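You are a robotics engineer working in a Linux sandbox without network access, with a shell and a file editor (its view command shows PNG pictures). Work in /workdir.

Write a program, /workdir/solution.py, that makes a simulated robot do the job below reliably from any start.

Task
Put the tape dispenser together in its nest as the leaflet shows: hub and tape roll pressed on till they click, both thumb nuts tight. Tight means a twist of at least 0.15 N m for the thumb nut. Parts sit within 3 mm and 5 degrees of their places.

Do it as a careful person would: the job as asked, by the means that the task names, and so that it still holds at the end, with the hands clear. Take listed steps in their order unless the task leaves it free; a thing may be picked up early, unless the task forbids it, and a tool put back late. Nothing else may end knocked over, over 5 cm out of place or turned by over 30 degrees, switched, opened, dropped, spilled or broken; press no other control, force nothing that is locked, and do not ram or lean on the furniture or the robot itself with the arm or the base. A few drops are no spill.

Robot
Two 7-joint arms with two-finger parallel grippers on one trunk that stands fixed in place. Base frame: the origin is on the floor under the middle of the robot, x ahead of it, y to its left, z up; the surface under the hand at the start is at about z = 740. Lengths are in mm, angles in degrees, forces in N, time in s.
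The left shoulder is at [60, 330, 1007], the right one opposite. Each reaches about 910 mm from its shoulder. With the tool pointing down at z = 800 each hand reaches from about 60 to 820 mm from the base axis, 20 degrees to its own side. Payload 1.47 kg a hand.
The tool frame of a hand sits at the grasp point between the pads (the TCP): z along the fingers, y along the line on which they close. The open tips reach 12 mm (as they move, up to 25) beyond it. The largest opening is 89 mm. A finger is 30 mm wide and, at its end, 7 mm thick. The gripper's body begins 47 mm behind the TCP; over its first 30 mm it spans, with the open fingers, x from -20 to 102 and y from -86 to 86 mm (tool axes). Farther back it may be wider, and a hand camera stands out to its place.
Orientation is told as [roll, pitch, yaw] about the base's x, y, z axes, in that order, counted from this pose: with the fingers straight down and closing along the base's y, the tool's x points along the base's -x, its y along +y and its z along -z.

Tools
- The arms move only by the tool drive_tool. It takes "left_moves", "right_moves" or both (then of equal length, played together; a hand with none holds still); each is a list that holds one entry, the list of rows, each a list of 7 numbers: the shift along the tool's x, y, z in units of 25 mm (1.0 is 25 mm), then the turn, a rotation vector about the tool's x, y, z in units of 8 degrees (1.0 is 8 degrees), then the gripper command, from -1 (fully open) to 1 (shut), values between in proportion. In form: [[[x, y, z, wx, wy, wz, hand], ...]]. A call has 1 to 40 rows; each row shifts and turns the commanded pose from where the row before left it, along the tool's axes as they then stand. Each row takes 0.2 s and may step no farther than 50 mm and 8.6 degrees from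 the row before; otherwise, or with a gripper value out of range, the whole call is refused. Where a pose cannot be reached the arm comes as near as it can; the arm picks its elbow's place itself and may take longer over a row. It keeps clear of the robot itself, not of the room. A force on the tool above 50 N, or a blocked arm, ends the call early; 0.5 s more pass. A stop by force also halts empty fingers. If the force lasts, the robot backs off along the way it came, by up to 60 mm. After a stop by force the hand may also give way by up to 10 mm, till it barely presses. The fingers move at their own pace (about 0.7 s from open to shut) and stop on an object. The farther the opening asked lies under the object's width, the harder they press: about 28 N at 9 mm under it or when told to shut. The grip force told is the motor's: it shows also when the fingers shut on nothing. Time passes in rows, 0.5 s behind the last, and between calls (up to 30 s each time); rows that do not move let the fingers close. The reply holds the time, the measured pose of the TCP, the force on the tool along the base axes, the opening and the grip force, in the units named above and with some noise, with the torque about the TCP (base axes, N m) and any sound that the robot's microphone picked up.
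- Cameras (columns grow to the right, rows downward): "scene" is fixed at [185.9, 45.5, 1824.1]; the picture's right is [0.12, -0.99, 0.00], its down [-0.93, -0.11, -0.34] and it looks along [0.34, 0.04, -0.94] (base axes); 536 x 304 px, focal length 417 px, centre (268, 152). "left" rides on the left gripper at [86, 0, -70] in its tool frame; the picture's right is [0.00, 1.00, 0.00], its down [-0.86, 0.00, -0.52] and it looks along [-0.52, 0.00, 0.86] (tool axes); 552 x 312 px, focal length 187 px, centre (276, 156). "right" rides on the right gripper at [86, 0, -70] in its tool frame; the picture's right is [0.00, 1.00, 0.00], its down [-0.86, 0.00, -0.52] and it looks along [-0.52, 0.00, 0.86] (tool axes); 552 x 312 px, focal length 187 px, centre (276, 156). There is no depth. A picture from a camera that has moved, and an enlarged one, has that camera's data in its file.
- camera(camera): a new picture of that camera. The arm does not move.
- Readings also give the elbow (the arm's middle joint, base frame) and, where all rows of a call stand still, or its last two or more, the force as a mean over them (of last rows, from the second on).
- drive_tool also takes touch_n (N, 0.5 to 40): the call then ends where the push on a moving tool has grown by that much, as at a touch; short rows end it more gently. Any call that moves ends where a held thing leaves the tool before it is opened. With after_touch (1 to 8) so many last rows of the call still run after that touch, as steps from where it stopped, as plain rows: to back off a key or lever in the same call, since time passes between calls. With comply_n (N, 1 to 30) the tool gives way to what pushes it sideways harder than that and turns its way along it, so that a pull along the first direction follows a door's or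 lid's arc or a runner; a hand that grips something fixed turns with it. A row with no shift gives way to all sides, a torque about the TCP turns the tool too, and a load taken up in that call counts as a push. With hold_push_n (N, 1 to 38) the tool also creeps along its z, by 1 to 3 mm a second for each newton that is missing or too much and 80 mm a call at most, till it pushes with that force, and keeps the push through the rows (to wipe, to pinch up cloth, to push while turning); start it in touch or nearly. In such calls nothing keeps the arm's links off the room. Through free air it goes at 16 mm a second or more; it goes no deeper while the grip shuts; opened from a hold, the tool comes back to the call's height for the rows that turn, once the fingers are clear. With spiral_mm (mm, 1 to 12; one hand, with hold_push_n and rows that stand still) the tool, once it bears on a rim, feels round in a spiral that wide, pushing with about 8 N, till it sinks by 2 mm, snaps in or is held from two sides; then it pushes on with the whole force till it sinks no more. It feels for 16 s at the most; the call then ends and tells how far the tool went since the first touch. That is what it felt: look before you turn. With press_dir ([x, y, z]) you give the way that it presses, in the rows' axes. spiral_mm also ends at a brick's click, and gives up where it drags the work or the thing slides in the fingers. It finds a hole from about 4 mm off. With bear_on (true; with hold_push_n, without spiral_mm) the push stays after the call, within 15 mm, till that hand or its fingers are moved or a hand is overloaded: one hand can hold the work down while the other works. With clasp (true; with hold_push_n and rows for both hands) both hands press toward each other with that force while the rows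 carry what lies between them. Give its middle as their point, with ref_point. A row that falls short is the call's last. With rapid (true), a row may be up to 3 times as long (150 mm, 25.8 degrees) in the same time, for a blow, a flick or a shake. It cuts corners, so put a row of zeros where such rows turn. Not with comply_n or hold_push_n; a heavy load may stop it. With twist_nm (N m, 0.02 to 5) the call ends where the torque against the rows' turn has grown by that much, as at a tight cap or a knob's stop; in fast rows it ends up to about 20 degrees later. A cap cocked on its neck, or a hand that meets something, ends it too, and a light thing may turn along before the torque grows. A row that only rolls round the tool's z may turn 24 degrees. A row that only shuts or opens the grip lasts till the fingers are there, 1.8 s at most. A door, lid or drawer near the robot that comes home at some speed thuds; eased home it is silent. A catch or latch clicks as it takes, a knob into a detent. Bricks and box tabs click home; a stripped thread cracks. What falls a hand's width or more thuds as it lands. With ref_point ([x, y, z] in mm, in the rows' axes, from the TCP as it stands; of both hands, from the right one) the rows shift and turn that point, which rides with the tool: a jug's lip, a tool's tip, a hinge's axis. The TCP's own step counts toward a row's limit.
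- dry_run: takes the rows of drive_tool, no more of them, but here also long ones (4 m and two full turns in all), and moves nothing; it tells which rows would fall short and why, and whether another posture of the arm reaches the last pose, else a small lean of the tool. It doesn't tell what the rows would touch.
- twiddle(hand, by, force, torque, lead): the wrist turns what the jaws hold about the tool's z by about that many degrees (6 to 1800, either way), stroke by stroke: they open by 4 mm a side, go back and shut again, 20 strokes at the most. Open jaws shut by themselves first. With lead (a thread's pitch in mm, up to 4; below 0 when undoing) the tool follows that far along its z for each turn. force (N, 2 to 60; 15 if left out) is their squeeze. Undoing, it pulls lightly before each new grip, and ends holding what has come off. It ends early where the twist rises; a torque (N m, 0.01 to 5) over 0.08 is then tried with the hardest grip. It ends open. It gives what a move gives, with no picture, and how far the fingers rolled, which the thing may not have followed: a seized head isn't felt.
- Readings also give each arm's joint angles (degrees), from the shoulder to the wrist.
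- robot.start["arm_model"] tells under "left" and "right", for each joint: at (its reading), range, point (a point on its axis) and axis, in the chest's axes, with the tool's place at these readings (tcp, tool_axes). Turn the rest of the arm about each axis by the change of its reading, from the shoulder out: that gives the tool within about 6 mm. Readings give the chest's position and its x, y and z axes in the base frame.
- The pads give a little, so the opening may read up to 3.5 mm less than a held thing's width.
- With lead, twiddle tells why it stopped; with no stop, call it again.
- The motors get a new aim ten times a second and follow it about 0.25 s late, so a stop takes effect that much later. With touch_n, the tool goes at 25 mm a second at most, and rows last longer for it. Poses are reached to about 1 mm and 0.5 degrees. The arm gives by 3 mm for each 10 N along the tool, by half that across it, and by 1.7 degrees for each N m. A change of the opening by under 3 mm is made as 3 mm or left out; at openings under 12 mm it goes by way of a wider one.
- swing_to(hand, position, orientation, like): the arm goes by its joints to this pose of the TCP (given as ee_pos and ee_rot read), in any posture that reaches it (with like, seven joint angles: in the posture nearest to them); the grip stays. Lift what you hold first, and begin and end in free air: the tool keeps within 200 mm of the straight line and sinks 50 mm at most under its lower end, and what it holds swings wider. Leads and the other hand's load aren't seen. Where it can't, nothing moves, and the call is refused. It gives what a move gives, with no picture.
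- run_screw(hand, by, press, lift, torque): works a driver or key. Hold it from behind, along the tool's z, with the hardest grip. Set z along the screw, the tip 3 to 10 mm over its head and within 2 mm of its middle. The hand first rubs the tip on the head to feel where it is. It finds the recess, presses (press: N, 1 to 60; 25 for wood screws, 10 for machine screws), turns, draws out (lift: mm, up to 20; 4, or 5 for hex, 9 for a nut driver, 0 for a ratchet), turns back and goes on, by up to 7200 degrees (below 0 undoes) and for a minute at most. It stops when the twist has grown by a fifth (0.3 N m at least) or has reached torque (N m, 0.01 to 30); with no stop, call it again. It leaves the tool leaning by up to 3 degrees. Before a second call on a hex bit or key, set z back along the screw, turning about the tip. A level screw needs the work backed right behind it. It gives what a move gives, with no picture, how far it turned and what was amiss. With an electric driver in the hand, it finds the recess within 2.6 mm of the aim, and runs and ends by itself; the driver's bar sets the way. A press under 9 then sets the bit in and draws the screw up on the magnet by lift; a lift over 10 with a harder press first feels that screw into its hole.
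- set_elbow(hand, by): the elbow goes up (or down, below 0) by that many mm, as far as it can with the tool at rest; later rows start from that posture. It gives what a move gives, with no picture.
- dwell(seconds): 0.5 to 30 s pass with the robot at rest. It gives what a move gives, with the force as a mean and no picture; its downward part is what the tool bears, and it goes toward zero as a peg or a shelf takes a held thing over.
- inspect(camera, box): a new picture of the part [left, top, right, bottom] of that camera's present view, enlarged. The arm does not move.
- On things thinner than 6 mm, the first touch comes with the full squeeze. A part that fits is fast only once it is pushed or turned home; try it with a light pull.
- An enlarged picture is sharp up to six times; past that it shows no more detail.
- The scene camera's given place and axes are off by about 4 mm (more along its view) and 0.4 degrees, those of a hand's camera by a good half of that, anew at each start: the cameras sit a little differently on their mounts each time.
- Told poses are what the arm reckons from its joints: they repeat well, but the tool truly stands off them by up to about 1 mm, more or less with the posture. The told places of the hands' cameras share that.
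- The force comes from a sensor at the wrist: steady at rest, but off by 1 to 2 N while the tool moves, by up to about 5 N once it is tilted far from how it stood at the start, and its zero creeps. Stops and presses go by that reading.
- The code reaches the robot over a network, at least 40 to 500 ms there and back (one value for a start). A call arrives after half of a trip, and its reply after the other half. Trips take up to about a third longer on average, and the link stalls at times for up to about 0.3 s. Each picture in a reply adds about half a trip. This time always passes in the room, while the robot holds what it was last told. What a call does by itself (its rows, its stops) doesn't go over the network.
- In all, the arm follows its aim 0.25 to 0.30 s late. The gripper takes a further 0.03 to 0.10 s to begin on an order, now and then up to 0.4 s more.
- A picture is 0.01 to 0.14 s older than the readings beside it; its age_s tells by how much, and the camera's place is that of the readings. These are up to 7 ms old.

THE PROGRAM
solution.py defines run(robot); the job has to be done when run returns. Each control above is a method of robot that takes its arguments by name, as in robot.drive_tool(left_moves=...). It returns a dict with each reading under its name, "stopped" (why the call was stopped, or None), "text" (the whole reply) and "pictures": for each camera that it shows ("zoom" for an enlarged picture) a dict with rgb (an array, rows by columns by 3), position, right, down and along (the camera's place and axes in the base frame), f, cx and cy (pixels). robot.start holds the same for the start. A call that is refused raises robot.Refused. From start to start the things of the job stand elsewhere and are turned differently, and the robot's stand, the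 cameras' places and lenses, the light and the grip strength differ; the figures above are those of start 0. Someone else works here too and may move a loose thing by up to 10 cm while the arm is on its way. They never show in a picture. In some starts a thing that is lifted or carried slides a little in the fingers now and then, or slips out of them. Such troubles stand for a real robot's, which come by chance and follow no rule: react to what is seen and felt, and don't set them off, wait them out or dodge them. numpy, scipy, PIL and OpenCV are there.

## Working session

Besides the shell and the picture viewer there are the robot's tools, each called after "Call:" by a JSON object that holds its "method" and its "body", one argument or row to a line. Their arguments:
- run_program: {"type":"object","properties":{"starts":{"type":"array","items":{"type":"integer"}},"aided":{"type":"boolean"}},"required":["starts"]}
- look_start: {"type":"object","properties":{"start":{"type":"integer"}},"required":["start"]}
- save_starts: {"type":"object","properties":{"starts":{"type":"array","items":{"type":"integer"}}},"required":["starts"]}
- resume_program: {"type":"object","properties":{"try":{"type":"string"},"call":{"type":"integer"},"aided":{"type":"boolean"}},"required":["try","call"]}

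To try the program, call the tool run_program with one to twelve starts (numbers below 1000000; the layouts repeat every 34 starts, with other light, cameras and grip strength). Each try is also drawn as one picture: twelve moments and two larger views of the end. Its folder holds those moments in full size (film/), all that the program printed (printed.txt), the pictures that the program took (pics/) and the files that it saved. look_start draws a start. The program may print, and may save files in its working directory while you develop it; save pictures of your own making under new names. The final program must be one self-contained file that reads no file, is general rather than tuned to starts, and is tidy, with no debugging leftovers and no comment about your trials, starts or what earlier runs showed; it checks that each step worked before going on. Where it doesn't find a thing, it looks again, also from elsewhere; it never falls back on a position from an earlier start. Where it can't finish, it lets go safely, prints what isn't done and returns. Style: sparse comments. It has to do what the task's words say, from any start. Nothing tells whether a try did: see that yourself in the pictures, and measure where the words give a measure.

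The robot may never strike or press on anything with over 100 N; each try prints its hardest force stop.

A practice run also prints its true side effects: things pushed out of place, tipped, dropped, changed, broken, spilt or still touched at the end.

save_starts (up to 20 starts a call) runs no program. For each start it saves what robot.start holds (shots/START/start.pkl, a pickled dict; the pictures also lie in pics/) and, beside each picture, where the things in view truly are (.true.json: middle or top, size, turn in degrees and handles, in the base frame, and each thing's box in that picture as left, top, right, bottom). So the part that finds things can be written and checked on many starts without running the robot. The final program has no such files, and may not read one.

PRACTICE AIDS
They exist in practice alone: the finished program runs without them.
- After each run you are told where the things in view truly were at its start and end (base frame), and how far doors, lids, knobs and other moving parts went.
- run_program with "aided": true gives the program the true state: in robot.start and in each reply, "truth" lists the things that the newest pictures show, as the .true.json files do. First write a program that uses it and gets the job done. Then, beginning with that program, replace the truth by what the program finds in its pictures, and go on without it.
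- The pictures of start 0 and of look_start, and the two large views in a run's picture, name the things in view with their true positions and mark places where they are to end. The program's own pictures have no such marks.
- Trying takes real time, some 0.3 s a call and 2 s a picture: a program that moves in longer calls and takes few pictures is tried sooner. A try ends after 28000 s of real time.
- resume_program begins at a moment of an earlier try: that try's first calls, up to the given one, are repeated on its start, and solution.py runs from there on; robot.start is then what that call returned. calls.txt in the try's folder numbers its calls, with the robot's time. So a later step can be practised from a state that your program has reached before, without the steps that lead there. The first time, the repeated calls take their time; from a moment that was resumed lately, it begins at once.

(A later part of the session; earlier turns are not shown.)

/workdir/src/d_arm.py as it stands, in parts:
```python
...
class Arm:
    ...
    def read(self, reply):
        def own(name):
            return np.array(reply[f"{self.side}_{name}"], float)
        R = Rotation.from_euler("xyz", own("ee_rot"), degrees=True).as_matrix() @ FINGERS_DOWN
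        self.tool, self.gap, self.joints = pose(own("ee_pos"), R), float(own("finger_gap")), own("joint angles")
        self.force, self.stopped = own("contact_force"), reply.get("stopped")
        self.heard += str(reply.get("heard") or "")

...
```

```bash
cd /workdir; cat /tmp/src_042/d_arm.py; cat src/b_parts.py
```

```text
# ---------------------------------------------------------------- arms

OPEN = 89.0
FINGERS_DOWN = np.diag([-1.0, 1.0, -1.0])


class Trouble(Exception):
    """A step did not go as it should, and may be tried again."""


class Lost(Exception):
    """The job can't go on."""


def tip_reach(gap):
    """How far the fingertips stand beyond the TCP; they swing on 55 mm links."""
    return np.sqrt(55 ** 2 - (35.5 - (OPEN - gap) / 2) ** 2) - 30


def hand_boxes(gap):
    """The hand as boxes (x0, x1, y0, y1, z0, z1) in the tool frame, the fingers first."""
    tip, y = tip_reach(gap), gap / 2
    finger = [(-15, 15, y, y + 7.5, tip - 20, tip), (-15, 15, y, y + 12, tip - 45, tip - 20),
              (-19, 19, y, y + 32, -70, tip - 45)]
    mirrored = [(x0, x1, -y1, -y0, z0, z1) for x0, x1, y0, y1, z0, z1 in finger]
    knuckle = 53 + 0.4 * gap
    return np.array(finger + mirrored + [(-25, 25, -52, 52, -80, -47), (-12, 12, -knuckle, knuckle, -72, tip - 54),
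                                         (30, 104, -17, 17, -125, -65), (-53, 45, -56, 56, -300, -77)], float)


def clearance(T, gap, points):
    """The least distance from the hand at pose T to any of the points."""
    P = apply(inv(T), points)
    boxes = hand_boxes(gap)
    outside = np.maximum(np.maximum(boxes[:, None, ::2] - P, P - boxes[:, None, 1::2]), 0)
    return np.sqrt((outside ** 2).sum(2).min(initial=1e6)) if lowest(T, gap) > TABLE_Z + 0.5 else 0.0


def lowest(T, gap):
    """The height of the hand's lowest point."""
    boxes = hand_boxes(gap)
    return T[2, 3] + np.minimum(boxes[:, ::2] * T[2, :3], boxes[:, 1::2] * T[2, :3]).sum(1).min()


def pointing_down(p, yaw, tilt=0.0):
    """A tool pose with the camera toward `yaw`; `tilt` swings the fingers toward the camera's side."""
    return pose(p, turn((0, 0, yaw + 180)) @ FINGERS_DOWN @ turn((0, tilt, 0)))


def tilt_of(T):
    return 180 - lean(T)


def straightened(T):
    """The nearest tool pose with the fingers straight down."""
    return pose(T[:3, 3], turn(unit(np.cross(UP, T[:3, 2])) * tilt_of(T)) @ T[:3, :3])


class Arm:
    def __init__(self, robot, side):
        self.robot, self.side, self.sign = robot, side, 1 if side == "left" else -1
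        self.model = {key: np.array(robot.start["arm_model"][side][key], float)
                      for key in ("at", "point", "axis", "tcp", "tool_axes")}
        self.chest = pose(robot.start["chest position"], np.array(robot.start["chest axes"], float).T)
        self.shoulder = apply(self.chest, self.model["point"][0])
        self.heard, self.load, self.held, self.balked = "", None, None, []
        self.read(robot.start)
        self.aim, self.asked_gap = self.tool, OPEN
        picture = robot.start["pictures"][side]
        self.eye = inv(self.tool) @ camera_pose(picture)
        self.f, self.picture_size = picture["f"], np.array(picture["rgb"].shape[1::-1])
        self.white, self.mount = white_point(picture), np.zeros(6)
        self.home = pointing_down((380, 450 * self.sign, TABLE_Z + 300), 0)

    def read(self, reply):
        def own(name):
            return np.array(reply[f"{self.side}_{name}"], float)
        R = Rotation.from_euler("xyz", own("ee_rot"), degrees=True).as_matrix() @ FINGERS_DOWN
        self.tool, self.gap, self.joints = pose(own("ee_pos"), R), float(own("finger_gap")), own("joint angles")
        self.force, self.stopped = own("contact_force"), reply.get("stopped")
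        self.heard += str(reply.get("heard") or "")

    def outward(self, T):
        away = T[:3, 3] - self.shoulder
        return unit(away - T[:3, 2] * (away @ T[:3, 2]))

    def roll(self, T):
        """The last joint's angle at pose T, counter-clockwise from above."""
        return heading(self.outward(T) @ T[:3, :3])

    def reaches(self, T):
        """Whether the arm takes pose T with its elbow and wrist well bent, clear of the other arm."""
        wrist = T[:3, 3] - 247 * T[:3, 2] - 76 * self.outward(T) - self.shoulder
        span, out = np.linalg.norm(wrist), np.hypot(*wrist[:2])
        if span > 640 or out < 150 or abs(self.roll(T)) > 150 or T[1, 3] * self.sign < -200:
            return False
        slope = np.arctan2(wrist[2], out) - np.arccos((351 ** 2 + span ** 2 - 298 ** 2) / (702 * span)) - 0.22
        pointing = np.arctan2(T[2, 2], T[:2, 2] @ wrist[:2] / out)
        return np.degrees(slope - pointing) > 8

    def posture(self, T):
        """Joint angles for pose T with the elbow straight up."""
        def miss(x):
            tool = pose(self.model["tcp"], self.model["tool_axes"].T)
            changes = np.insert(x, 2, 0) - self.model["at"]
            for point, axis, change in reversed(list(zip(self.model["point"], self.model["axis"], changes))):
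                tool = pose(point, turn(axis * change)) @ pose(-point) @ tool
            off = inv(T) @ self.chest @ tool
            return np.r_[off[:3, 3], 5 * turn_vector(off[:3, :3])]
        way = self.model["axis"][0][2]
        guess = [way * heading(T[:3, 3] - self.shoulder), 20, 100, 0, 60, -way * self.roll(T)]
        return np.insert(least_squares(miss, guess).x, 2, 0)

    def swing(self, T):
        angles = Rotation.from_matrix(T[:3, :3] @ FINGERS_DOWN).as_euler("xyz", degrees=True)
        self.read(self.robot.swing_to(hand=self.side, position=T[:3, 3].tolist(), orientation=angles.tolist(),
                                      like=self.posture(T).tolist()))
        self.aim = self.tool if self.stopped else T

    def play(self, poses, **options):
        """Drives through the poses, one a row. Tells whether they all ran."""
        for first in range(0, len(poses), 40):
            rows = []
            for T in poses[first:first + 40]:
                step, self.aim = inv(self.aim) @ T, T
                rows.append(np.r_[step[:3, 3] / 25, turn_vector(step[:3, :3]) / 8, 1 - 2 * self.asked_gap / OPEN])
            self.read(self.robot.drive_tool(**{f"{self.side}_moves": [np.array(rows).tolist()]}, **options))
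            if self.stopped:
                self.aim = self.tool
                return False
        return True

    def line(self, A, B, stride=48.0):
        """Poses from A to B that start and end gently and turn the way the wrist can."""
        yaw = self.roll(B) - self.roll(A) + heading(B[:3, 3] - self.shoulder) - heading(A[:3, 3] - self.shoulder)
        yaw += turn_vector(turn(-yaw * UP) @ B[:3, :3] @ A[:3, :3].T)[2]
        rest, shift = turn_vector(turn(-yaw * UP) @ B[:3, :3] @ A[:3, :3].T), B[:3, 3] - A[:3, 3]
        length = max(np.linalg.norm(shift) / stride, np.linalg.norm(yaw * UP + rest) / 8.4)
        paces = [0.25]
        while sum(paces) < length:
            paces.insert(len(paces) // 2, 0.55 if len(paces) < 3 else 1.0)
        return [pose(A[:3, 3] + t * shift, turn(t * yaw * UP) @ turn(t * rest) @ A[:3, :3])
                for t in np.cumsum(paces) / sum(paces)]

    def move(self, *goals, stride=48.0, **options):
        poses = [T for A, B in zip((self.aim,) + goals, goals) for T in self.line(A, B, stride)]
        if not self.play(poses + poses[-1:], **options):
            raise Trouble(f"the {self.side} arm was stopped: {self.stopped}")
        if np.linalg.norm(self.tool[:3, 3] - self.aim[:3, 3]) > 8:
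            self.aim = self.tool
            raise Trouble(f"the {self.side} arm fell short")

    def lower(self, T):
        """Goes down among the things, slowly enough to stop at a touch."""
        self.move(T, touch_n=10)

    def settle(self, T):
        """Comes down to T in steps, each of which takes out what the one before missed by."""
        offset = np.zeros(3)
        for go, rise in ((self.lower, 9), (self.move, 6), (self.move, 3), (self.move, 0)):
            go(pose(offset + rise * UP) @ T)
            miss = (T[:3, 3] - self.tool[:3, 3]) * (1, 1, 0)
            offset += 0.7 * miss
        note("settled", miss, offset)

    def feel(self, shift, force=4.0, stride=4.0):
        """Shifts the tool till it touches something. Tells whether it got all the way."""
        return self.play(self.line(self.aim, pose(shift) @ self.aim, stride), touch_n=force)

    def spiral(self):
        """Presses down lightly and feels round till the load sinks in."""
        self.play([self.aim] * 10, hold_push_n=8, spiral_mm=4, press_dir=(-self.tool[2, :3]).tolist())
        self.aim = self.tool

    def withdraw(self, shift):
        """Backs out of a contact; the command may have run ahead of the tool there."""
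        goal = pose(shift) @ self.tool
        for _ in range(3):
            self.play(self.line(self.aim, goal, 12) + [goal] * 2)
            if np.linalg.norm(self.tool[:3, 3] - goal[:3, 3]) < 1.5:
                break
            self.aim = self.tool

    def press(self, done):
        """Presses down ever harder till `done`, steering against the way the arm bends under the load."""
        start, outward = self.aim, self.outward(self.tool)
        for force in (8, 14, 20, 25, 30, 34, 38, 40, 42):
            more = force - self.force[2]
            shift = 0.2 * self.force * (1, 1, 0) - more * (0.27 * outward + 0.7 * UP * (force > 38))
            T = pose(self.aim[:3, 3] + shift, turn(0.06 * more * np.cross(UP, outward)) @ self.aim[:3, :3])
            push = {"hold_push_n": force, "bear_on": True} if force <= 38 else {}
            if not self.play(self.line(self.aim, T, 1.2) + [T] * 2, **push) or done():
                break
        self.play(self.line(self.aim, raised(start, 0.85 * max(self.force[2], 0)), 6))
        self.aim = start

    def jaws(self, gap):
        self.asked_gap = float(np.clip(gap, 0, OPEN))
        self.play([self.aim])

    def look(self, at=None, covers=()):
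        """A view from the hand's camera, enlarged on the points `at` if given."""
        if at is None:
            reply, name = self.robot.camera(camera=self.side), self.side
        else:
            Q, size = apply(inv(self.tool @ self.eye @ small_move(self.mount)), at), self.picture_size
            pixels = np.clip(Q[:, :2] / np.maximum(Q[:, 2:], 1) * self.f + size / 2, 0, size)
            half = size / 2 * np.clip(((np.ptp(pixels, axis=0) + 20) / size).max(), 1 / 6, 1)
            middle = np.clip((pixels.min(0) + pixels.max(0)) / 2, half, size - half)
            window = np.round(np.r_[middle - half, middle + half]).astype(int).tolist()
            reply, name = self.robot.inspect(camera=self.side, box=window), "zoom"
        picture = reply["pictures"][name]
        self.tool = camera_pose(picture) @ inv(self.eye)
        fingers = Shape(*[(z0, z1 + 1, box(x0 - 1, x1 + 1, y0 - 0.5, y1 + 2))
                          for x0, x1, y0, y1, z0, z1 in hand_boxes(self.gap)[:7]])
        return View(picture, self.white, self.mount, [(self.tool, fingers), *covers])


# ---------------------------------------------------------------- the dispenser

TABLE_Z = 740.0
STUD_A, STUD_B, PIN, STOP_PIN = (-78, -33), (-43, 41), (-54, -45), (-26, 55)
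STUD_TOP = 73
FRAME_OUTLINE = np.vstack([[(15.9, 43.2), (-26.25, 58.6), (-48.2, 49.9), (-77.4, 25.2), (-98.2, -5.5), (-88.5, -37.0),
                            (-84.75, -42.6), (-55.1, -52.1), (8.1, -45.2)], arc(46.1, -66, 58, 11)])
FRAME_WALL = [(-95.5, -8.2), (-85.3, 4.5), (-75.5, 22.75), (-56.3, 38.7),
              (-59.0, 41.0), (-77.3, 24.7), (-87.2, 7.1), (-98.4, -6.0)]
PLATE_OUTLINE = np.array([(-31.7, -9.8), (-19.9, -19.7), (-20.8, -40.9), (-16.0, -45.7), (-8.2, -45.7),
                          (3.8, -35.8), (9.7, -20.0), (10.8, -3.5), (16.0, 17.6), (31.9, 33.5),
                          (30.9, 43.3), (24.3, 47.2), (16.4, 44.3), (-10.9, 21.0), (-21.1, 2.8)])
PLATE_HOLES = ((-12.0, -36.7), (23.0, 37.3))
COVER_AXIS, COVER_EYE = (0, -38), (-43, 3)
FRAME_IN_NEST = flat_pose(25.07, -4.91, 12)


def tube(z0, z1, outer, inner, at=(0, 0)):
    return z0, z1, circle(outer, at), circle(inner, at)


def face(z, *loops):
    return Shape((z - 0.1, z, *loops))


LIGHT, DARK, PLAIN = 1, -1, 0
UPRIGHT, ON_SIDE, ON_BACK, ON_HEAD = np.eye(3), turn((0, 90, 0)), turn((-90, 0, 0)), turn((0, 180, 0))
ARCHED, ON_END = (turn((90, 0, 0)) @ turn((0, 0, angle)) for angle in (7.7, 100))


class Kind:
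    """A kind of thing. `body` is its bulk and `patch` what shows in its colour. `marks` are the outlines that
    fix its pose, each with what lies inside it: a colour, or LIGHT, DARK or PLAIN for a bare edge. It looks the
    same every `turns` degrees (0 if round), and `falls` are the ways it lies after a fall."""

    def __init__(self, name, colour, body, marks=None, patch=None, turns=0, falls=()):
        self.name, self.colour, self.body, self.turns = name, colour, body, turns
        self.rests = [UPRIGHT, *falls]
        self.patch = patch or body
        self.marks = marks or [(self.patch, colour)]
        low, high = body.corners.min(0), body.corners.max(0)
        self.middle, self.height = (low + high) / 2, high[2]
        self.radius = np.linalg.norm(body.corners - self.middle, axis=1).max()
        self.flip = pose(self.height * UP, turn((0, 180, 0)))

    def lying(self, rest, at, yaw):
        """Its pose on the table, turned by `rest` and then by `yaw`, with its middle over `at`."""
        R = turn(yaw * UP) @ rest
        return pose((*(at - R @ self.middle)[:2], TABLE_Z - (self.body.corners @ R[2]).min()), R)

    def sunk(self, T):
        """How far it would reach below the table's top at pose T."""
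        return TABLE_Z - apply(T, self.body.corners)[:, 2].min()

    def rest_at(self, T):
        return max(self.rests, key=lambda rest: rest[2] @ T[2, :3]) if toppled(T) else UPRIGHT

    def marks_at(self, T):
        return self.marks[:1] if toppled(T) else self.marks


BOARD = box(-99.9, 99.9, -79.9, 79.9)
RIM = [grown(FRAME_OUTLINE, by) + FRAME_IN_NEST[:2, 3] for by in (11.1, 0.7)]
NEST = Kind("nest", "wood", Shape((0, 12, BOARD), (12, 17, *RIM)), turns=360,
            marks=[(face(12, BOARD), "wood")], patch=face(12, BOARD, RIM[0]) + face(12, RIM[1]))
REST = Kind("plate rest", "wood", turns=180,
            body=Shape((0, 4, box(-30, 30, -45, 45)), (4, 14, box(-30, 30, -26, -18)), (4, 14, box(-30, 30, 18, 26))))

FRAME_PLASTIC = Shape((5, 57, FRAME_WALL), (5, 41, circle(5, n=12)), (5, 20, circle(2.5, STOP_PIN, 8)))
FRAME_STEEL = Shape((5, 55, circle(2.5, PIN, 12)),
                    *[(5, z, circle(r, at, 12)) for at in (STUD_A, STUD_B) for z, r in ((57, 4), (STUD_TOP, 3))])
FRAME = Kind("frame", "orange", Shape((0, 5, FRAME_OUTLINE)) + FRAME_PLASTIC + FRAME_STEEL, turns=360,
             patch=Shape((0, 5, FRAME_OUTLINE)) + FRAME_PLASTIC)
NESTED_FRAME_MARKS = [(face(5, FRAME_OUTLINE) + FRAME_PLASTIC, LIGHT)]

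HUB_STEPS = ((0, 2, 42.1), (2, 32, 37.3), (32, 35, 36.5), (35, 38, 35.7))
HUB = Kind("hub", "orange", Shape(*[tube(*step, 34) for step in HUB_STEPS], (0, 38, circle(10))),
           marks=[(Shape(*[(z0, z1, circle(r)) for z0, z1, r in HUB_STEPS]), "orange"), (face(38, circle(33.95)), DARK),
                  (face(37.8, circle(9.85)), LIGHT), (face(36.9, circle(5.15)), DARK)])
TAPE = Kind("tape roll", "yellow", Shape(tube(0, 48, 49.4, 38)), patch=face(48, circle(49.2), circle(40.7)),
            marks=[(face(48, circle(49.2)), PLAIN), (face(48, circle(40.7)), PLAIN)],
            falls=[turn((0, 15, 0)), turn((0, 32, 0))])
SLEEVE = Kind("guide sleeve", "grey", Shape((0, 50, circle(6.5))), patch=face(50, circle(7)), falls=[ON_SIDE],
              marks=[(Shape((0.5, 49.5, circle(6.45))), PLAIN), (face(50, circle(6.15)), LIGHT),
                     (face(50, circle(3.93)), DARK)])
ROLLER = Kind("rubber roller", "grey", Shape((0, 50, circle(14))), falls=[ON_SIDE],
              marks=[(Shape((0.4, 49.7, circle(13.95))), PLAIN), (face(48.8, circle(4.32)), DARK)])
COVER_WALL = np.vstack([arc(56, 23.5, 130.7, 20, COVER_AXIS), arc(53.2, 130.7, 23.5, 20, COVER_AXIS)])
COVER = Kind("palm cover", "blue", Shape((0, 50, COVER_WALL), (0, 50, circle(7.35, COVER_EYE))), turns=360,
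             falls=[ON_BACK, ARCHED])
RIB_MIDDLE, RIB_HEADING = (-3.0, 0.5), 64.7
RIB = apply(flat_pose(*RIB_MIDDLE, 0, RIB_HEADING), np.c_[box(-15, 15, -6, 6), np.zeros(4)])[:, :2]
PLATE = Kind("side plate", "blue", Shape((0, 4, PLATE_OUTLINE), (4, 13, RIB)), turns=360,
             marks=[(Shape((0.4, 3.8, PLATE_OUTLINE), (3.8, 12, RIB)), "blue"),
                    (Shape(*[(3.7, 3.8, circle(3.6, hole)) for hole in PLATE_HOLES]), PLAIN)])
NUT = Kind("thumb nut", "grey", Shape((0, 12, circle(11.5))), falls=[ON_SIDE],
           marks=[(Shape((2.2, 11.4, circle(11.4))), PLAIN), (face(12, circle(3.2)), DARK)])
NUT_COLLAR = [(face(12, circle(8)), PLAIN)]  # shows only on a nut that lies upside down
PLATE_AT = np.subtract(STUD_A, PLATE_HOLES[0])
ASSEMBLED_MARKS = [(Shape((57.4, 60.8, PLATE_OUTLINE + PLATE_AT), (60.8, 69, RIB + PLATE_AT)), "blue"),
                   (face(55.7, circle(49.2)), PLAIN), (face(55.7, circle(40.7)), PLAIN)]
LEAFLET_WIDTH = 420
LEAFLET = np.array([(0.48 * z - 2, y, z) for z in steps(0, 270, 8)
                    for y in steps(-LEAFLET_WIDTH / 2 - 5, LEAFLET_WIDTH / 2 + 5, 8)])
KINDS = (NEST, REST, FRAME, HUB, TAPE, SLEEVE, ROLLER, COVER, PLATE, NUT)
```

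```bash
cd /workdir; cat dev/head_y.py dev/head_z.py; cat dev/mkres.py; cat src/z_dev.py
```

```text
    job.leaflet = apply(flat_pose(815, 20, 740, 0), LEAFLET)
    A, B = job.parts[-2:]
    st = {'s': 0}
    def truth():
        arm, first = st['arm'], st['first']
        t = robot.camera(camera=arm.side)['truth']
        n = min((x for x in t if x['name'] == 'thumb nut'), key=lambda x: np.hypot(*(x['centre'][:2] - first[:2, 3])))
        st['s'] += (st.get('y', n['yaw']) - n['yaw'] + 150) % 360 - 150; st['y'] = n['yaw']
        return '%d%s' % (st['s'], str([(x['tilt'], int(x['centre'][2]) - 800) for x in t if x['name'] == 'side plate']).replace(' ', '')[1:-1])
    def at(arm, nut, yaw, s=0, up=0):
        job.let_go(arm)
        T = pointing_down(apply(nut.pose, (4 + up + tip_reach(27)) * UP), yaw)
        job.travel(arm, job.aloft(T)); arm.asked_gap = 29; arm.settle(raised(T, 16)); arm.feel(-16 * UP)
        st.clear(); st.update(s=s, arm=arm, first=T); truth()
    def turn_by(n, step):
        arm, first = st['arm'], st['first']
        arm.jaws(0); o = []
        for i in range(n):
            arm.play([arm.aim @ flat_pose(0, 0, a / 360, a) for a in steps(0, step, 4 if abs(step) < 30 else 20)[1:]])
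            tq = robot.dwell(seconds=0.5)[arm.side + '_wrist_torque'][2]
            o.append('%s:%d' % (truth(), round(100 * tq)))
        arm.jaws(27); arm.play([first @ flat_pose(0, 0, 0, a) for a in steps(n * step, 0, 22)]); print(*o)
    def plate_truth(a):
        return ' '.join('%s%d/%d' % (x['name'][0], x['tilt'], x['centre'][2] - 780) for x in robot.camera(camera=a.side)['truth'] if x['name'] in ('side plate', 'dispenser frame'))
    def rib(moves):
        for arm in job.arms: job.let_go(arm)
        plate = job.plate
        plan = job.plan(plate, plate.pose, [plate.pose])
        a = plan.arm; grasp = plate.pose @ plan.hold
        job.travel(a, job.aloft(grasp)); a.asked_gap = 22; a.settle(raised(grasp, 16)); a.feel(-16 * UP); f0 = a.force; a.jaws(0)
        F = plate.pose @ flat_pose(*RIB_MIDDLE, 0, RIB_HEADING); G = a.aim
        for m in moves:
            T = F @ pose(m[:3], turn(m[3:] or (0, 0, 0))) @ inv(F) @ G
            a.play(a.line(a.aim, T, 2) + [T] * 2)
            print(m, np.round((a.force - f0) @ F[:3, :3], 1), plate_truth(a), end='; ')
        a.move(G); job.let_go(a, 8); print()
    def bear_by(push, angle=24, torque=0.3):
        arm, first = st['arm'], st['first']
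        f0 = arm.force; arm.bear(push); before = truth(); arm.jaws(0); G = arm.aim; c = pose(first[:3, 3] + tip_reach(27) * first[:3, 2])
        free = arm.play([c @ flat_pose(0, 0, -a / 360, -a) @ inv(c) @ G for a in steps(0, angle, 2)], twist_nm=torque)
        tq = [l for l in _LOG if 'twist_nm' in l][-1].split('] [')[3].split(']')[0].split(',')[2]
        print('%s>%s%s %s %.0fN' % (before, truth(), '' if free else '!', tq, (arm.force - f0)[2]), end=' | ')
        arm.jaws(27); arm.play(arm.line(arm.aim, first)); arm.aim = raised(arm.aim, 0.5 * (arm.tool - arm.aim)[2, 3])
    def push_by(push, n, step, torque=0.3):
        arm, first = st['arm'], st['first']
        f0 = arm.force; arm.jaws(0)
        for _ in range(3): arm.steer(push + f0[2] - arm.force[2], 0.4)
        print('[%s %.0fN dz %.1f]' % (truth(), (arm.force - f0)[2], arm.tool[2, 3] - first[2, 3]), end=' ')
        for i in range(n):
            free = arm.play([arm.aim @ flat_pose(0, 0, a / 360, a) for a in steps(0, step, 3)], twist_nm=torque)
            tq = [l for l in _LOG if 'twist_nm' in l][-1].split('] [')[3].split(']')[0].split(',')[2]
            print('%s%s %s %.0fN' % (truth(), '' if free else '!', tq, (arm.force - f0)[2]), end=' | ')
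        print('dz %.1f' % (arm.tool[2, 3] - first[2, 3]))
        arm.steer(f0[2] - arm.force[2], 0.55); arm.jaws(27); arm.play(arm.line(arm.aim, first)); arm.aim = raised(arm.aim, 0.5 * (arm.tool - arm.aim)[2, 3])
    HP = np.vstack([list(product(steps(x0, x1, 12), steps(y0, y1, 12), steps(z0, z1, 12))) for x0, x1, y0, y1, z0, z1 in hand_boxes(0)])
    def finger_pose(p, yaw, lean_dir, tilt):
        R = turn(tilt * np.cross(UP, turn(lean_dir * UP)[:, 0])) @ pointing_down((0, 0, 0), yaw)[:3, :3]
        c = np.array([(x, y, tip_reach(0)) for x in (-15, 15) for y in (-7, 7)]) @ R.T
        return pose(p - c[c[:, 2] < c[:, 2].min() + 0.1].mean(0), R)
    def hold(L, force, f0=np.zeros(3), side=np.zeros(3)):
        for _ in range(8):
            miss = force * UP + side - (L.force - f0)
            T = pose(-np.clip(0.22 * miss, -2, 2)) @ L.aim
            L.play(L.line(L.aim, T, 1) + [T] * 2)
        print('hold', np.round(L.force - f0, 1), np.round(L.tool[:3, 3], 1), truth())
    def side_cam(arm, target, h, d):
        eye = np.array(target) - d * np.array([np.cos(np.radians(h)), np.sin(np.radians(h)), 0])
        T = pointing_down(eye, h + 180, -38) @ pose(-arm.eye[:3, 3])
        arm.move(job.aloft(T)); arm.lower(T)
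    L, R = job.arms
    def loose(t, x, y, yaw=0): t.pose = flat_pose(x, y, 740, yaw); t.fitted = False
    def put(t):
        for _ in range(3):
            if not t.fitted: job.bring(t)
    def run_down(arm, nut, yaw, to=1990, stroke=140):
        job.let_go(arm)
        T = pointing_down(apply(nut.pose, (4 + tip_reach(27)) * UP), yaw)
        job.travel(arm, job.aloft(T)); arm.asked_gap = 29; arm.settle(raised(T, 20)); arm.feel(-14 * UP)
        st.clear(); st.update(s=0, arm=arm, first=T); truth()
        for _ in range(to // stroke + 3):
            if st["s"] >= to - 5: break
            a = min(stroke, to - st['s']); f0 = arm.force
            arm.jaws(0); arm.play([arm.aim @ flat_pose(0, 0, b / 360, b) for b in steps(0, a, 23)]); truth()
            T = st['first'] = pose(0.1 * np.clip(arm.force - f0, -3, 3) * (1, 1, 0)) @ T
            arm.jaws(27); arm.play([raised(T, max(6 - st['s'] / 360, 0)) @ flat_pose(0, 0, 0, b) for b in steps(a, 0, 22)])
            arm.aim = raised(arm.aim, 0.5 * (arm.tool - arm.aim)[2, 3])
    def two_hands(first, b, tilt=-56):
        g = GRIPS[PLATE][0]
        low = 15 * np.sin(np.radians(tilt))
        T = job.plate.pose @ raised(pointing_down(g.point, g.along + 180, tilt) @ pose((low, 0, -tip_reach(12))), abs(low) - low ** 2 / 15)
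        job.travel(R, job.aloft(T)); R.asked_gap = 22; R.settle(raised(T, 16)); R.feel(-16 * UP); f0 = R.force; R.jaws(0)
        first = pointing_down(first[:3, 3], -20); side = pose((25, -12, 0))
        L.move(pointing_down((520, 400, 1060), -20), pointing_down((700, 280, 1000), -40), side @ raised(first, 120), side @ raised(first, 35))
        L.asked_gap = 29; L.settle(raised(first, 16)); L.feel(-16 * UP)
        st.clear(); st.update(s=b, arm=L, first=first); print(truth())
        return f0
"""usage: mkres.py RUN body.py : appends a resume harness (everything fitted) to solution.py"""
from show import *
import base64,zlib,subprocess
run=sys.argv[1]; s=pickle.load(open('/workdir/shots/0/start.pkl','rb'))
log=open(f'/workdir/runs/{run}/log.txt').read()
import re
mounts={m[1]:[float(x) for x in m[2].split()] for m in re.finditer(r'# calibrated (\w+) \[(.*?)\]',log)}
m=re.search(r'# calibrated left.*<(\S+) (\S+) .* (\S+)>',log); nest=[float(x) for x in m.groups()]
subprocess.run('/workdir/build.sh')
open('/workdir/solution.py','a').write(f'''
def _run(robot):
    robot.start=dict(robot.start); robot.start["arm_model"]={s['arm_model']!r}
    robot.start["pictures"]={{side:robot.camera(camera=side)["pictures"][side] for side in ("left","right")}}
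    job=Job(robot)
    for arm in job.arms: arm.mount[:]={mounts!r}[arm.side]
    job.nest.pose=flat_pose({nest[0]},{nest[1]},740,{nest[2]}); job.nest.fitted=True
    for t in job.parts: t.pose=job.seat(t); t.fitted=True
'''+open(sys.argv[2]).read())


import warnings; warnings.simplefilter("ignore")
import pickle as _pk, traceback as _tb, time as _time
_LOG, _NOTES, _TRUTH = [], [], {}
def _fmt(x):
    if isinstance(x, np.ndarray) and x.shape == (4, 4):
        return '<%.1f %.1f %.1f|%.1f %.1f %.1f>' % (*x[:3, 3], *Rotation.from_matrix(x[:3, :3]).as_euler('xyz', degrees=True))
    if isinstance(x, (np.ndarray, list, tuple)): return '[' + ' '.join(_fmt(y) for y in x) + ']'
    if isinstance(x, (float, np.floating)): return '%.2f' % x
    return str(x)
_init = View.__init__
def _init2(self, picture, white, *a, **k):
    _init(self, picture, white, *a, **k); self.picture = {**picture, 'white': white}
View.__init__ = _init2
def note(*a, views=None, items=(), **k):
    _LOG.append('# ' + ' '.join(_fmt(x) for x in a) + (' @%d' % len(_NOTES) if views else ''))
    if views:
        _NOTES.append(dict(tag=a[0], views=[(v.picture, v.mount.copy(), [(T, s.source) for T, s in v.covers]) for v in views],
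                           items=[(T, kind.name) for T, kind in items], **k))
class _Spy:
    def __init__(s, r): s.r, s.start, s.Refused, s.n = r, r.start, r.Refused, 0
    def __getattr__(s, name):
        def call(**k):
            s.n += 1
            if s.n > 2500: raise RuntimeError("too many calls")
            a = ' '.join('%s=%s' % (q, len(v[0]) if q.endswith('moves') else _fmt(v)) for q, v in k.items())
            try: r = getattr(s.r, name)(**k)
            except s.Refused as e:
                _LOG.append('%d %s %s REFUSED %s' % (s.n, name, a, e)); raise
            h = k.get('hand') or k.get('camera') or ('left' if 'left_moves' in k else 'right')
            keys = set(r)
            extra = [l for l in r['text'].splitlines() if not l.startswith(('left joints allow', 'right joints allow', 'left_', 'right_', 't:', 'chest', 'truth', 'stops so far'))]
            extra = ['TOUCH' if 'changed by as much as was asked' in l else l for l in extra]
            _LOG.append('%d %s %s -> t=%s %s | %s' % (s.n, name, a, r.get('t'), ' '.join(str(r.get(h + '_' + q)).replace(' ', '') for q in ('ee_pos', 'ee_rot', 'contact_force', 'wrist_torque', 'finger_gap', 'joint angles')) if name not in ('inspect', 'camera') else '', ' / '.join(extra) if name not in ('inspect', 'camera') else ''))
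            for t in r.get('truth') or []:
                key = (t['name'], tuple(t['centre']), t['tilt'], t['yaw'])
                if key not in _TRUTH:
                    _TRUTH[key] = 1; _LOG.append('  truth %s %s tilt %s yaw %s' % key)
            return r
        return call
_run = run
def run(robot):
    t0 = _time.process_time()
    try: _run(_Spy(robot))
    except Exception:
        _LOG.append(_tb.format_exc()); print(_LOG[-1][-500:])
    _LOG.append('# cpu %.0f' % (_time.process_time() - t0))
    open('log.txt', 'w').write('\n'.join(_LOG) + '\n'); _pk.dump(_NOTES, open('notes.pkl', 'wb'))
```

```bash
cd /workdir; ls runs | tr '\n' ' ' | cut -c1-3000; echo; ls runs/042_start180 runs/103_start180; grep -l "truth thumb nut" runs/*/log.txt | tr '\n' ' ' | sed 's/runs\///g; s/\/log.txt//g'
```

```text
002_start1 004_start4 005_start4 006_start4 007_start4 008_start34 008_start35 008_start36 008_start37 008_start38 008_start39 008_start40 008_start41 008_start42 008_start43 008_start44 008_start45 009_start4 010_start38 011_start38 012_start38 013_start38 014_start38 015_start38 016_start38 017_start35 017_start36 018_start35 019_start34 019_start37 019_start39 019_start40 019_start41 019_start42 019_start43 019_start44 019_start45 019_start46 019_start47 019_start48 020_start49 020_start50 020_start51 020_start52 020_start53 020_start54 020_start55 020_start56 021_start57 021_start58 021_start59 022_start57 022_start58 022_start59 023_start60 023_start61 023_start62 023_start63 023_start64 023_start65 023_start66 023_start67 024_start31 025_start68 025_start69 025_start70 025_start71 025_start72 025_start73 025_start74 025_start75 025_start76 025_start77 025_start78 025_start99 026_start73 027_start79 027_start80 027_start81 027_start82 027_start83 027_start84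 027_start85 027_start86 027_start87 027_start88 027_start89 027_start90 028_start100 028_start101 028_start133 028_start90 028_start91 028_start92 028_start93 028_start94 028_start95 028_start96 028_start97 028_start98 029_start102 029_start103 029_start104 029_start105 029_start106 029_start107 029_start108 029_start109 029_start110 029_start111 029_start112 029_start113 031_start107 031_start112 031_start114 031_start115 031_start116 031_start117 031_start118 031_start119 031_start120 031_start121 031_start122 031_start143 032_start123 032_start124 032_start125 032_start126 032_start127 032_start128 032_start129 032_start130 032_start131 032_start132 032_start134 032_start135 033_start124 034_start124 035_start124 036_start124 037_start136 037_start137 037_start138 037_start139 037_start140 037_start141 037_start142 037_start144 037_start145 037_start146 037_start147 037_start148 038_start149 038_start150 038_start151 038_start152 038_start153 038_start154 038_start155 038_start156 038_start157 038_start158 038_start159 038_start160 039_start159 040_start159 041_start161 041_start162 041_start163 041_start164 041_start165 041_start166 041_start167 041_start168 041_start169 041_start170 041_start171 041_start172 042_start173 042_start174 042_start175 042_start176 042_start177 042_start178 042_start179 042_start180 042_start181 042_start182 042_start183 042_start184 043_start180 044_start180 045_start180 046_start180 047_start180 048_start180 049_start180 050_start180 051_start180 052_start180 053_start180 054_start180 055_start180 056_start180 057_start180 058_start180 059_start180 060_start180 061_start174 061_start176 061_start178 061_start180 062_start174 062_start175 062_start176 062_start177 062_start178 062_start179 063_start175 064_start180 065_start180 066_start180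 067_start180 068_start180 069_start180 070_start180 071_start180 072_start180 073_start180 074_start180 075_start180 076_start180 077_start180 078_start180 079_start180 080_start180 081_start180 082_start180 083_start

runs/042_start180:
calls.txt
film
film.png
log.txt
notes.pkl
pics
printed.txt
solution.py

runs/103_start180:
calls.txt
film
film.png
log.txt
notes.pkl
pics
printed.txt
solution.py
009_start4 010_start38 011_start38 017_start35 017_start36 019_start34 019_start37 019_start39 019_start40 019_start41 019_start42 019_start43 019_start44 019_start45 019_start46 019_start47 019_start48 020_start49 020_start50 020_start51 020_start52 020_start53 020_start54 020_start55 020_start56 021_start57 021_start58 021_start59 022_start57 022_start58 022_start59 023_start60 023_start61 023_start62 023_start63 023_start64 023_start65 023_start66 023_start67 024_start31 025_start68 025_start69 025_start70 025_start71 025_start72 025_start73 025_start74 025_start75 025_start76 025_start77 025_start78 025_start99 026_start73 027_start79 027_start80 027_start81 027_start82 027_start83 027_start84 027_start85 027_start86 027_start87 027_start88 027_start89 027_start90 028_start100 028_start101 028_start133 028_start90 028_start91 028_start92 028_start93 028_start94 028_start95 028_start96 028_start97 028_start98 048_start180 050_start180 051_start180 052_start180 053_start180 061_start174 061_start176 061_start178 061_start180 062_start174 062_start175 062_start176 062_start177 062_start178 062_start179 064_start180 065_start180 066_start180 067_start180 068_start180 069_start180 070_start180 071_start180 072_start180 073_start180 074_start180 075_start180 076_start180 077_start180 078_start180 079_start180 080_start180 081_start180 082_start180 083_start180 084_start180 085_start180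 086_start180 087_start180 088_start180 089_start180 090_start180 091_start180 092_start180 093_start180 094_start180 095_start180 096_start180 097_start180 098_start180 101_start180 102_start180 103_start180 104_start180 
```

```bash
cd /workdir; cat dev/ramp.py; cat dev/s.sh; cat dev/ed.py; ls dev
```

```text
import glob,re,numpy as np
rows=[]
for f in sorted(glob.glob('/workdir/runs/0[346][1278]_*/log.txt')):
    L=open(f).read().splitlines(); seq=[];cur=[]
    for i,l in enumerate(L):
        if l.startswith('# stroke'):
            p=l.split(); th=float(p[2]); free=p[4]=='True'
            m=re.findall(r'\[([^\]]*)\]',L[i-1])
            if len(m)<4: continue
            tq=float(m[3].split(',')[2])
            if cur and th<cur[-1][0]-500: seq.append(cur); cur=[]
            cur.append((th,free,tq))
    if cur: seq.append(cur)
    if len(seq)>=2:
        o=[]
        for s in (seq[0],seq[-1]):
            k=next((i for i,x in enumerate(s) if not x[1]),len(s)-1)
            o.append(' '.join('%d%s%d'%(x[0],':' if x[1] else '!',round(100*x[2])) for x in s[k-1:k+2])+' ..%d'%s[-1][0])
        print(f.split('/')[3][9:],' | '.join(o))
#!/bin/sh
python /workdir/dev/sum.py "$@" | sed -E 's/(<thud>)? ![a-z]* arm was stopped: DROPPED!/!/g; s/\?{6,}/?+/g' | cut -c1-900
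def sub(path, a, b, new):
    path='/workdir/src/'+path; s=open(path).read(); assert s.count(a)==1,(a,s.count(a)); i=s.index(a); j=s.index(b,i+1) if b else len(s); open(path,'w').write(s[:i]+new+s[j:])
def rep(path,a,b):
    path='/workdir/src/'+path; s=open(path).read(); assert s.count(a)==1,(a,s.count(a)); open(path,'w').write(s.replace(a,b))
A,B,C,D,E,Z='a_geo.py','b_parts.py','c_vision.py','d_arm.py','e_job.py','z_dev.py'
a.png
a_geo_old.py
b.png
ba.py
base.py
body_b.py
body_leaf.py
body_lift.py
body_press.py
body_side.py
body_swap.py
c.png
cal4.pkl
cases.py
d.png
d1.py
drop_hook.py
dropbuild.sh
e2.sh
ed.py
edge.py
exp2.py
exp_head.py
exp_twist.py
f1.py
fake.py
head_t.py
head_x.py
head_y.py
head_z.py
layouts.pkl
lg.sh
lib.py
lp.py
m0.png
m1.png
m2.png
mc.pkl
mc.txt
mkres.py
mont.py
nuts.py
ortho.py
ramp.py
rings.py
s.sh
show.py
side.py
strip.py
sum.py
sv.py
t1.py
t10.py
t11.py
t12.py
t13.py
t14.py
t15.py
t16.py
t17.py
t18.py
t19.py
t2.py
t20.py
t21.py
t22.py
t23.py
t24.py
t25.py
t26.py
t27.py
t28.py
t29.py
t3.py
t4.py
t5.py
t6.py
t7.py
t8.py
t9.py
t9b.py
tab.py
tail_noplate.py
tail_true.py
tilt.py
tilt2.py
tw.py
two.py
two2.py
two3.py
```

```bash
cd /workdir; cat dev/nuts.py; cat > /tmp/yaw.py <<'EOF'
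import glob,re,numpy as np
out=[]
for f in sorted(glob.glob('/workdir/runs/0[012]*/log.txt')):
    L=open(f).read()
    nuts=re.findall(r'truth thumb nut \(([^)]*)\) tilt (\S+) yaw (\S+)',L)
    fr=re.findall(r'truth dispenser frame \(([^)]*)\) tilt (\S+) yaw (\S+)',L)
    if not nuts or not fr: continue
    fc=np.array([float(x) for x in fr[-1][0].split(',')]); fy=float(fr[-1][2])
    A=fc[:2]+(-36,52)
    a=[(float(c.split(',')[2]),float(y)) for c,t,y in nuts if np.hypot(*(np.array([float(x) for x in c.split(',')][:2])-A))<4 and float(c.split(',')[2])<826]
    if len(a)>10 and a[-1][0]<=818: out.append((f.split('/')[3],a[0],a[-1],fy)); 
print(len(out))
print([int((o[2][1]-o[3])%45) for o in out])
print([int((o[2][1]-o[3])%360) for o in out])
print([int((o[1][1]-o[2][1])%360) for o in out])
EOF
python /tmp/yaw.py
```

```text
import re,sys,glob
for f in sorted(sum([glob.glob(f'/workdir/runs/{a}*/log.txt') for a in sys.argv[1:]],[])):
    yaw={};tot={};out='';cur=None;n=0
    for l in open(f):
        m=re.match(r'  truth thumb nut \((.*), (.*), (.*)\) tilt (\d+) yaw (.*)',l)
        if m:
            x,y,z,t,w=map(float,m.groups())
            if not 815<z<828: continue
            k='A' if x<595 else 'B'
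            if k in yaw: tot[k]=tot.get(k,0)+(yaw[k]-w+100)%360-100
            yaw[k]=w; zz=z
        if l.startswith('# nut'): cur='AB'[min(n,1)]; n+=1; tot[cur]=0; out+='\n  '+cur+' y0=%s'%yaw.get(cur); c=0
        if l.startswith('# stroke'):
            a=l.split(); c+=1
            if c<3 or float(a[2])>2050: out+=' %.0f%s/%.0f(z%.0f)'%(float(a[2]),a[4][0],tot[cur],zz)
    print(f[14:-8],out,tot)
43
[2, 31, 40, 5, 12, 0, 2, 13, 10, 42, 14, 32, 29, 12, 36, 11, 42, 9, 5, 14, 32, 13, 31, 28, 19, 38, 9, 3, 23, 17, 39, 12, 42, 22, 19, 13, 39, 32, 11, 37, 27, 2, 7]
[317, 31, 355, 275, 102, 90, 2, 103, 100, 42, 329, 257, 254, 237, 351, 101, 357, 99, 5, 239, 32, 58, 256, 253, 289, 263, 324, 48, 23, 107, 84, 147, 87, 22, 289, 148, 129, 347, 146, 352, 252, 2, 187]
[78, 30, 10, 28, 8, 2, 16, 1, 10, 35, 9, 12, 16, 8, 9, 7, 8, 10, 15, 12, 80, 20, 14, 14, 27, 22, 10, 19, 22, 10, 5, 32, 4, 20, 28, 33, 12, 4, 34, 6, 12, 18, 13]
```

```bash
cd /workdir; for r in runs/04[3-9]* runs/0[5-9]* runs/10*; do echo -n "$(basename $r | cut -c1-3):$(wc -c < $r/printed.txt) "; done
```

```text
043:506 044:3008 045:2555 046:625 047:971 048:0 049:825 050:92 051:94 052:608 053:466 054:0 055:617 056:312 057:219 058:582 059:222 060:327 061:348 061:308 061:307 061:313 062:117 062:110 062:125 062:156 062:232 062:110 063:97 064:229 065:608 066:1018 067:1140 068:512 069:200 070:308 071:446 072:188 073:352 074:351 075:774 076:299 077:387 078:307 079:257 080:667 081:274 082:365 083:240 084:291 085:406 086:165 087:371 088:325 089:913 090:253 091:191 092:542 093:681 094:0 095:215 096:223 097:354 098:261 099:0 100:28 101:257 102:303 103:577 104:985 
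```

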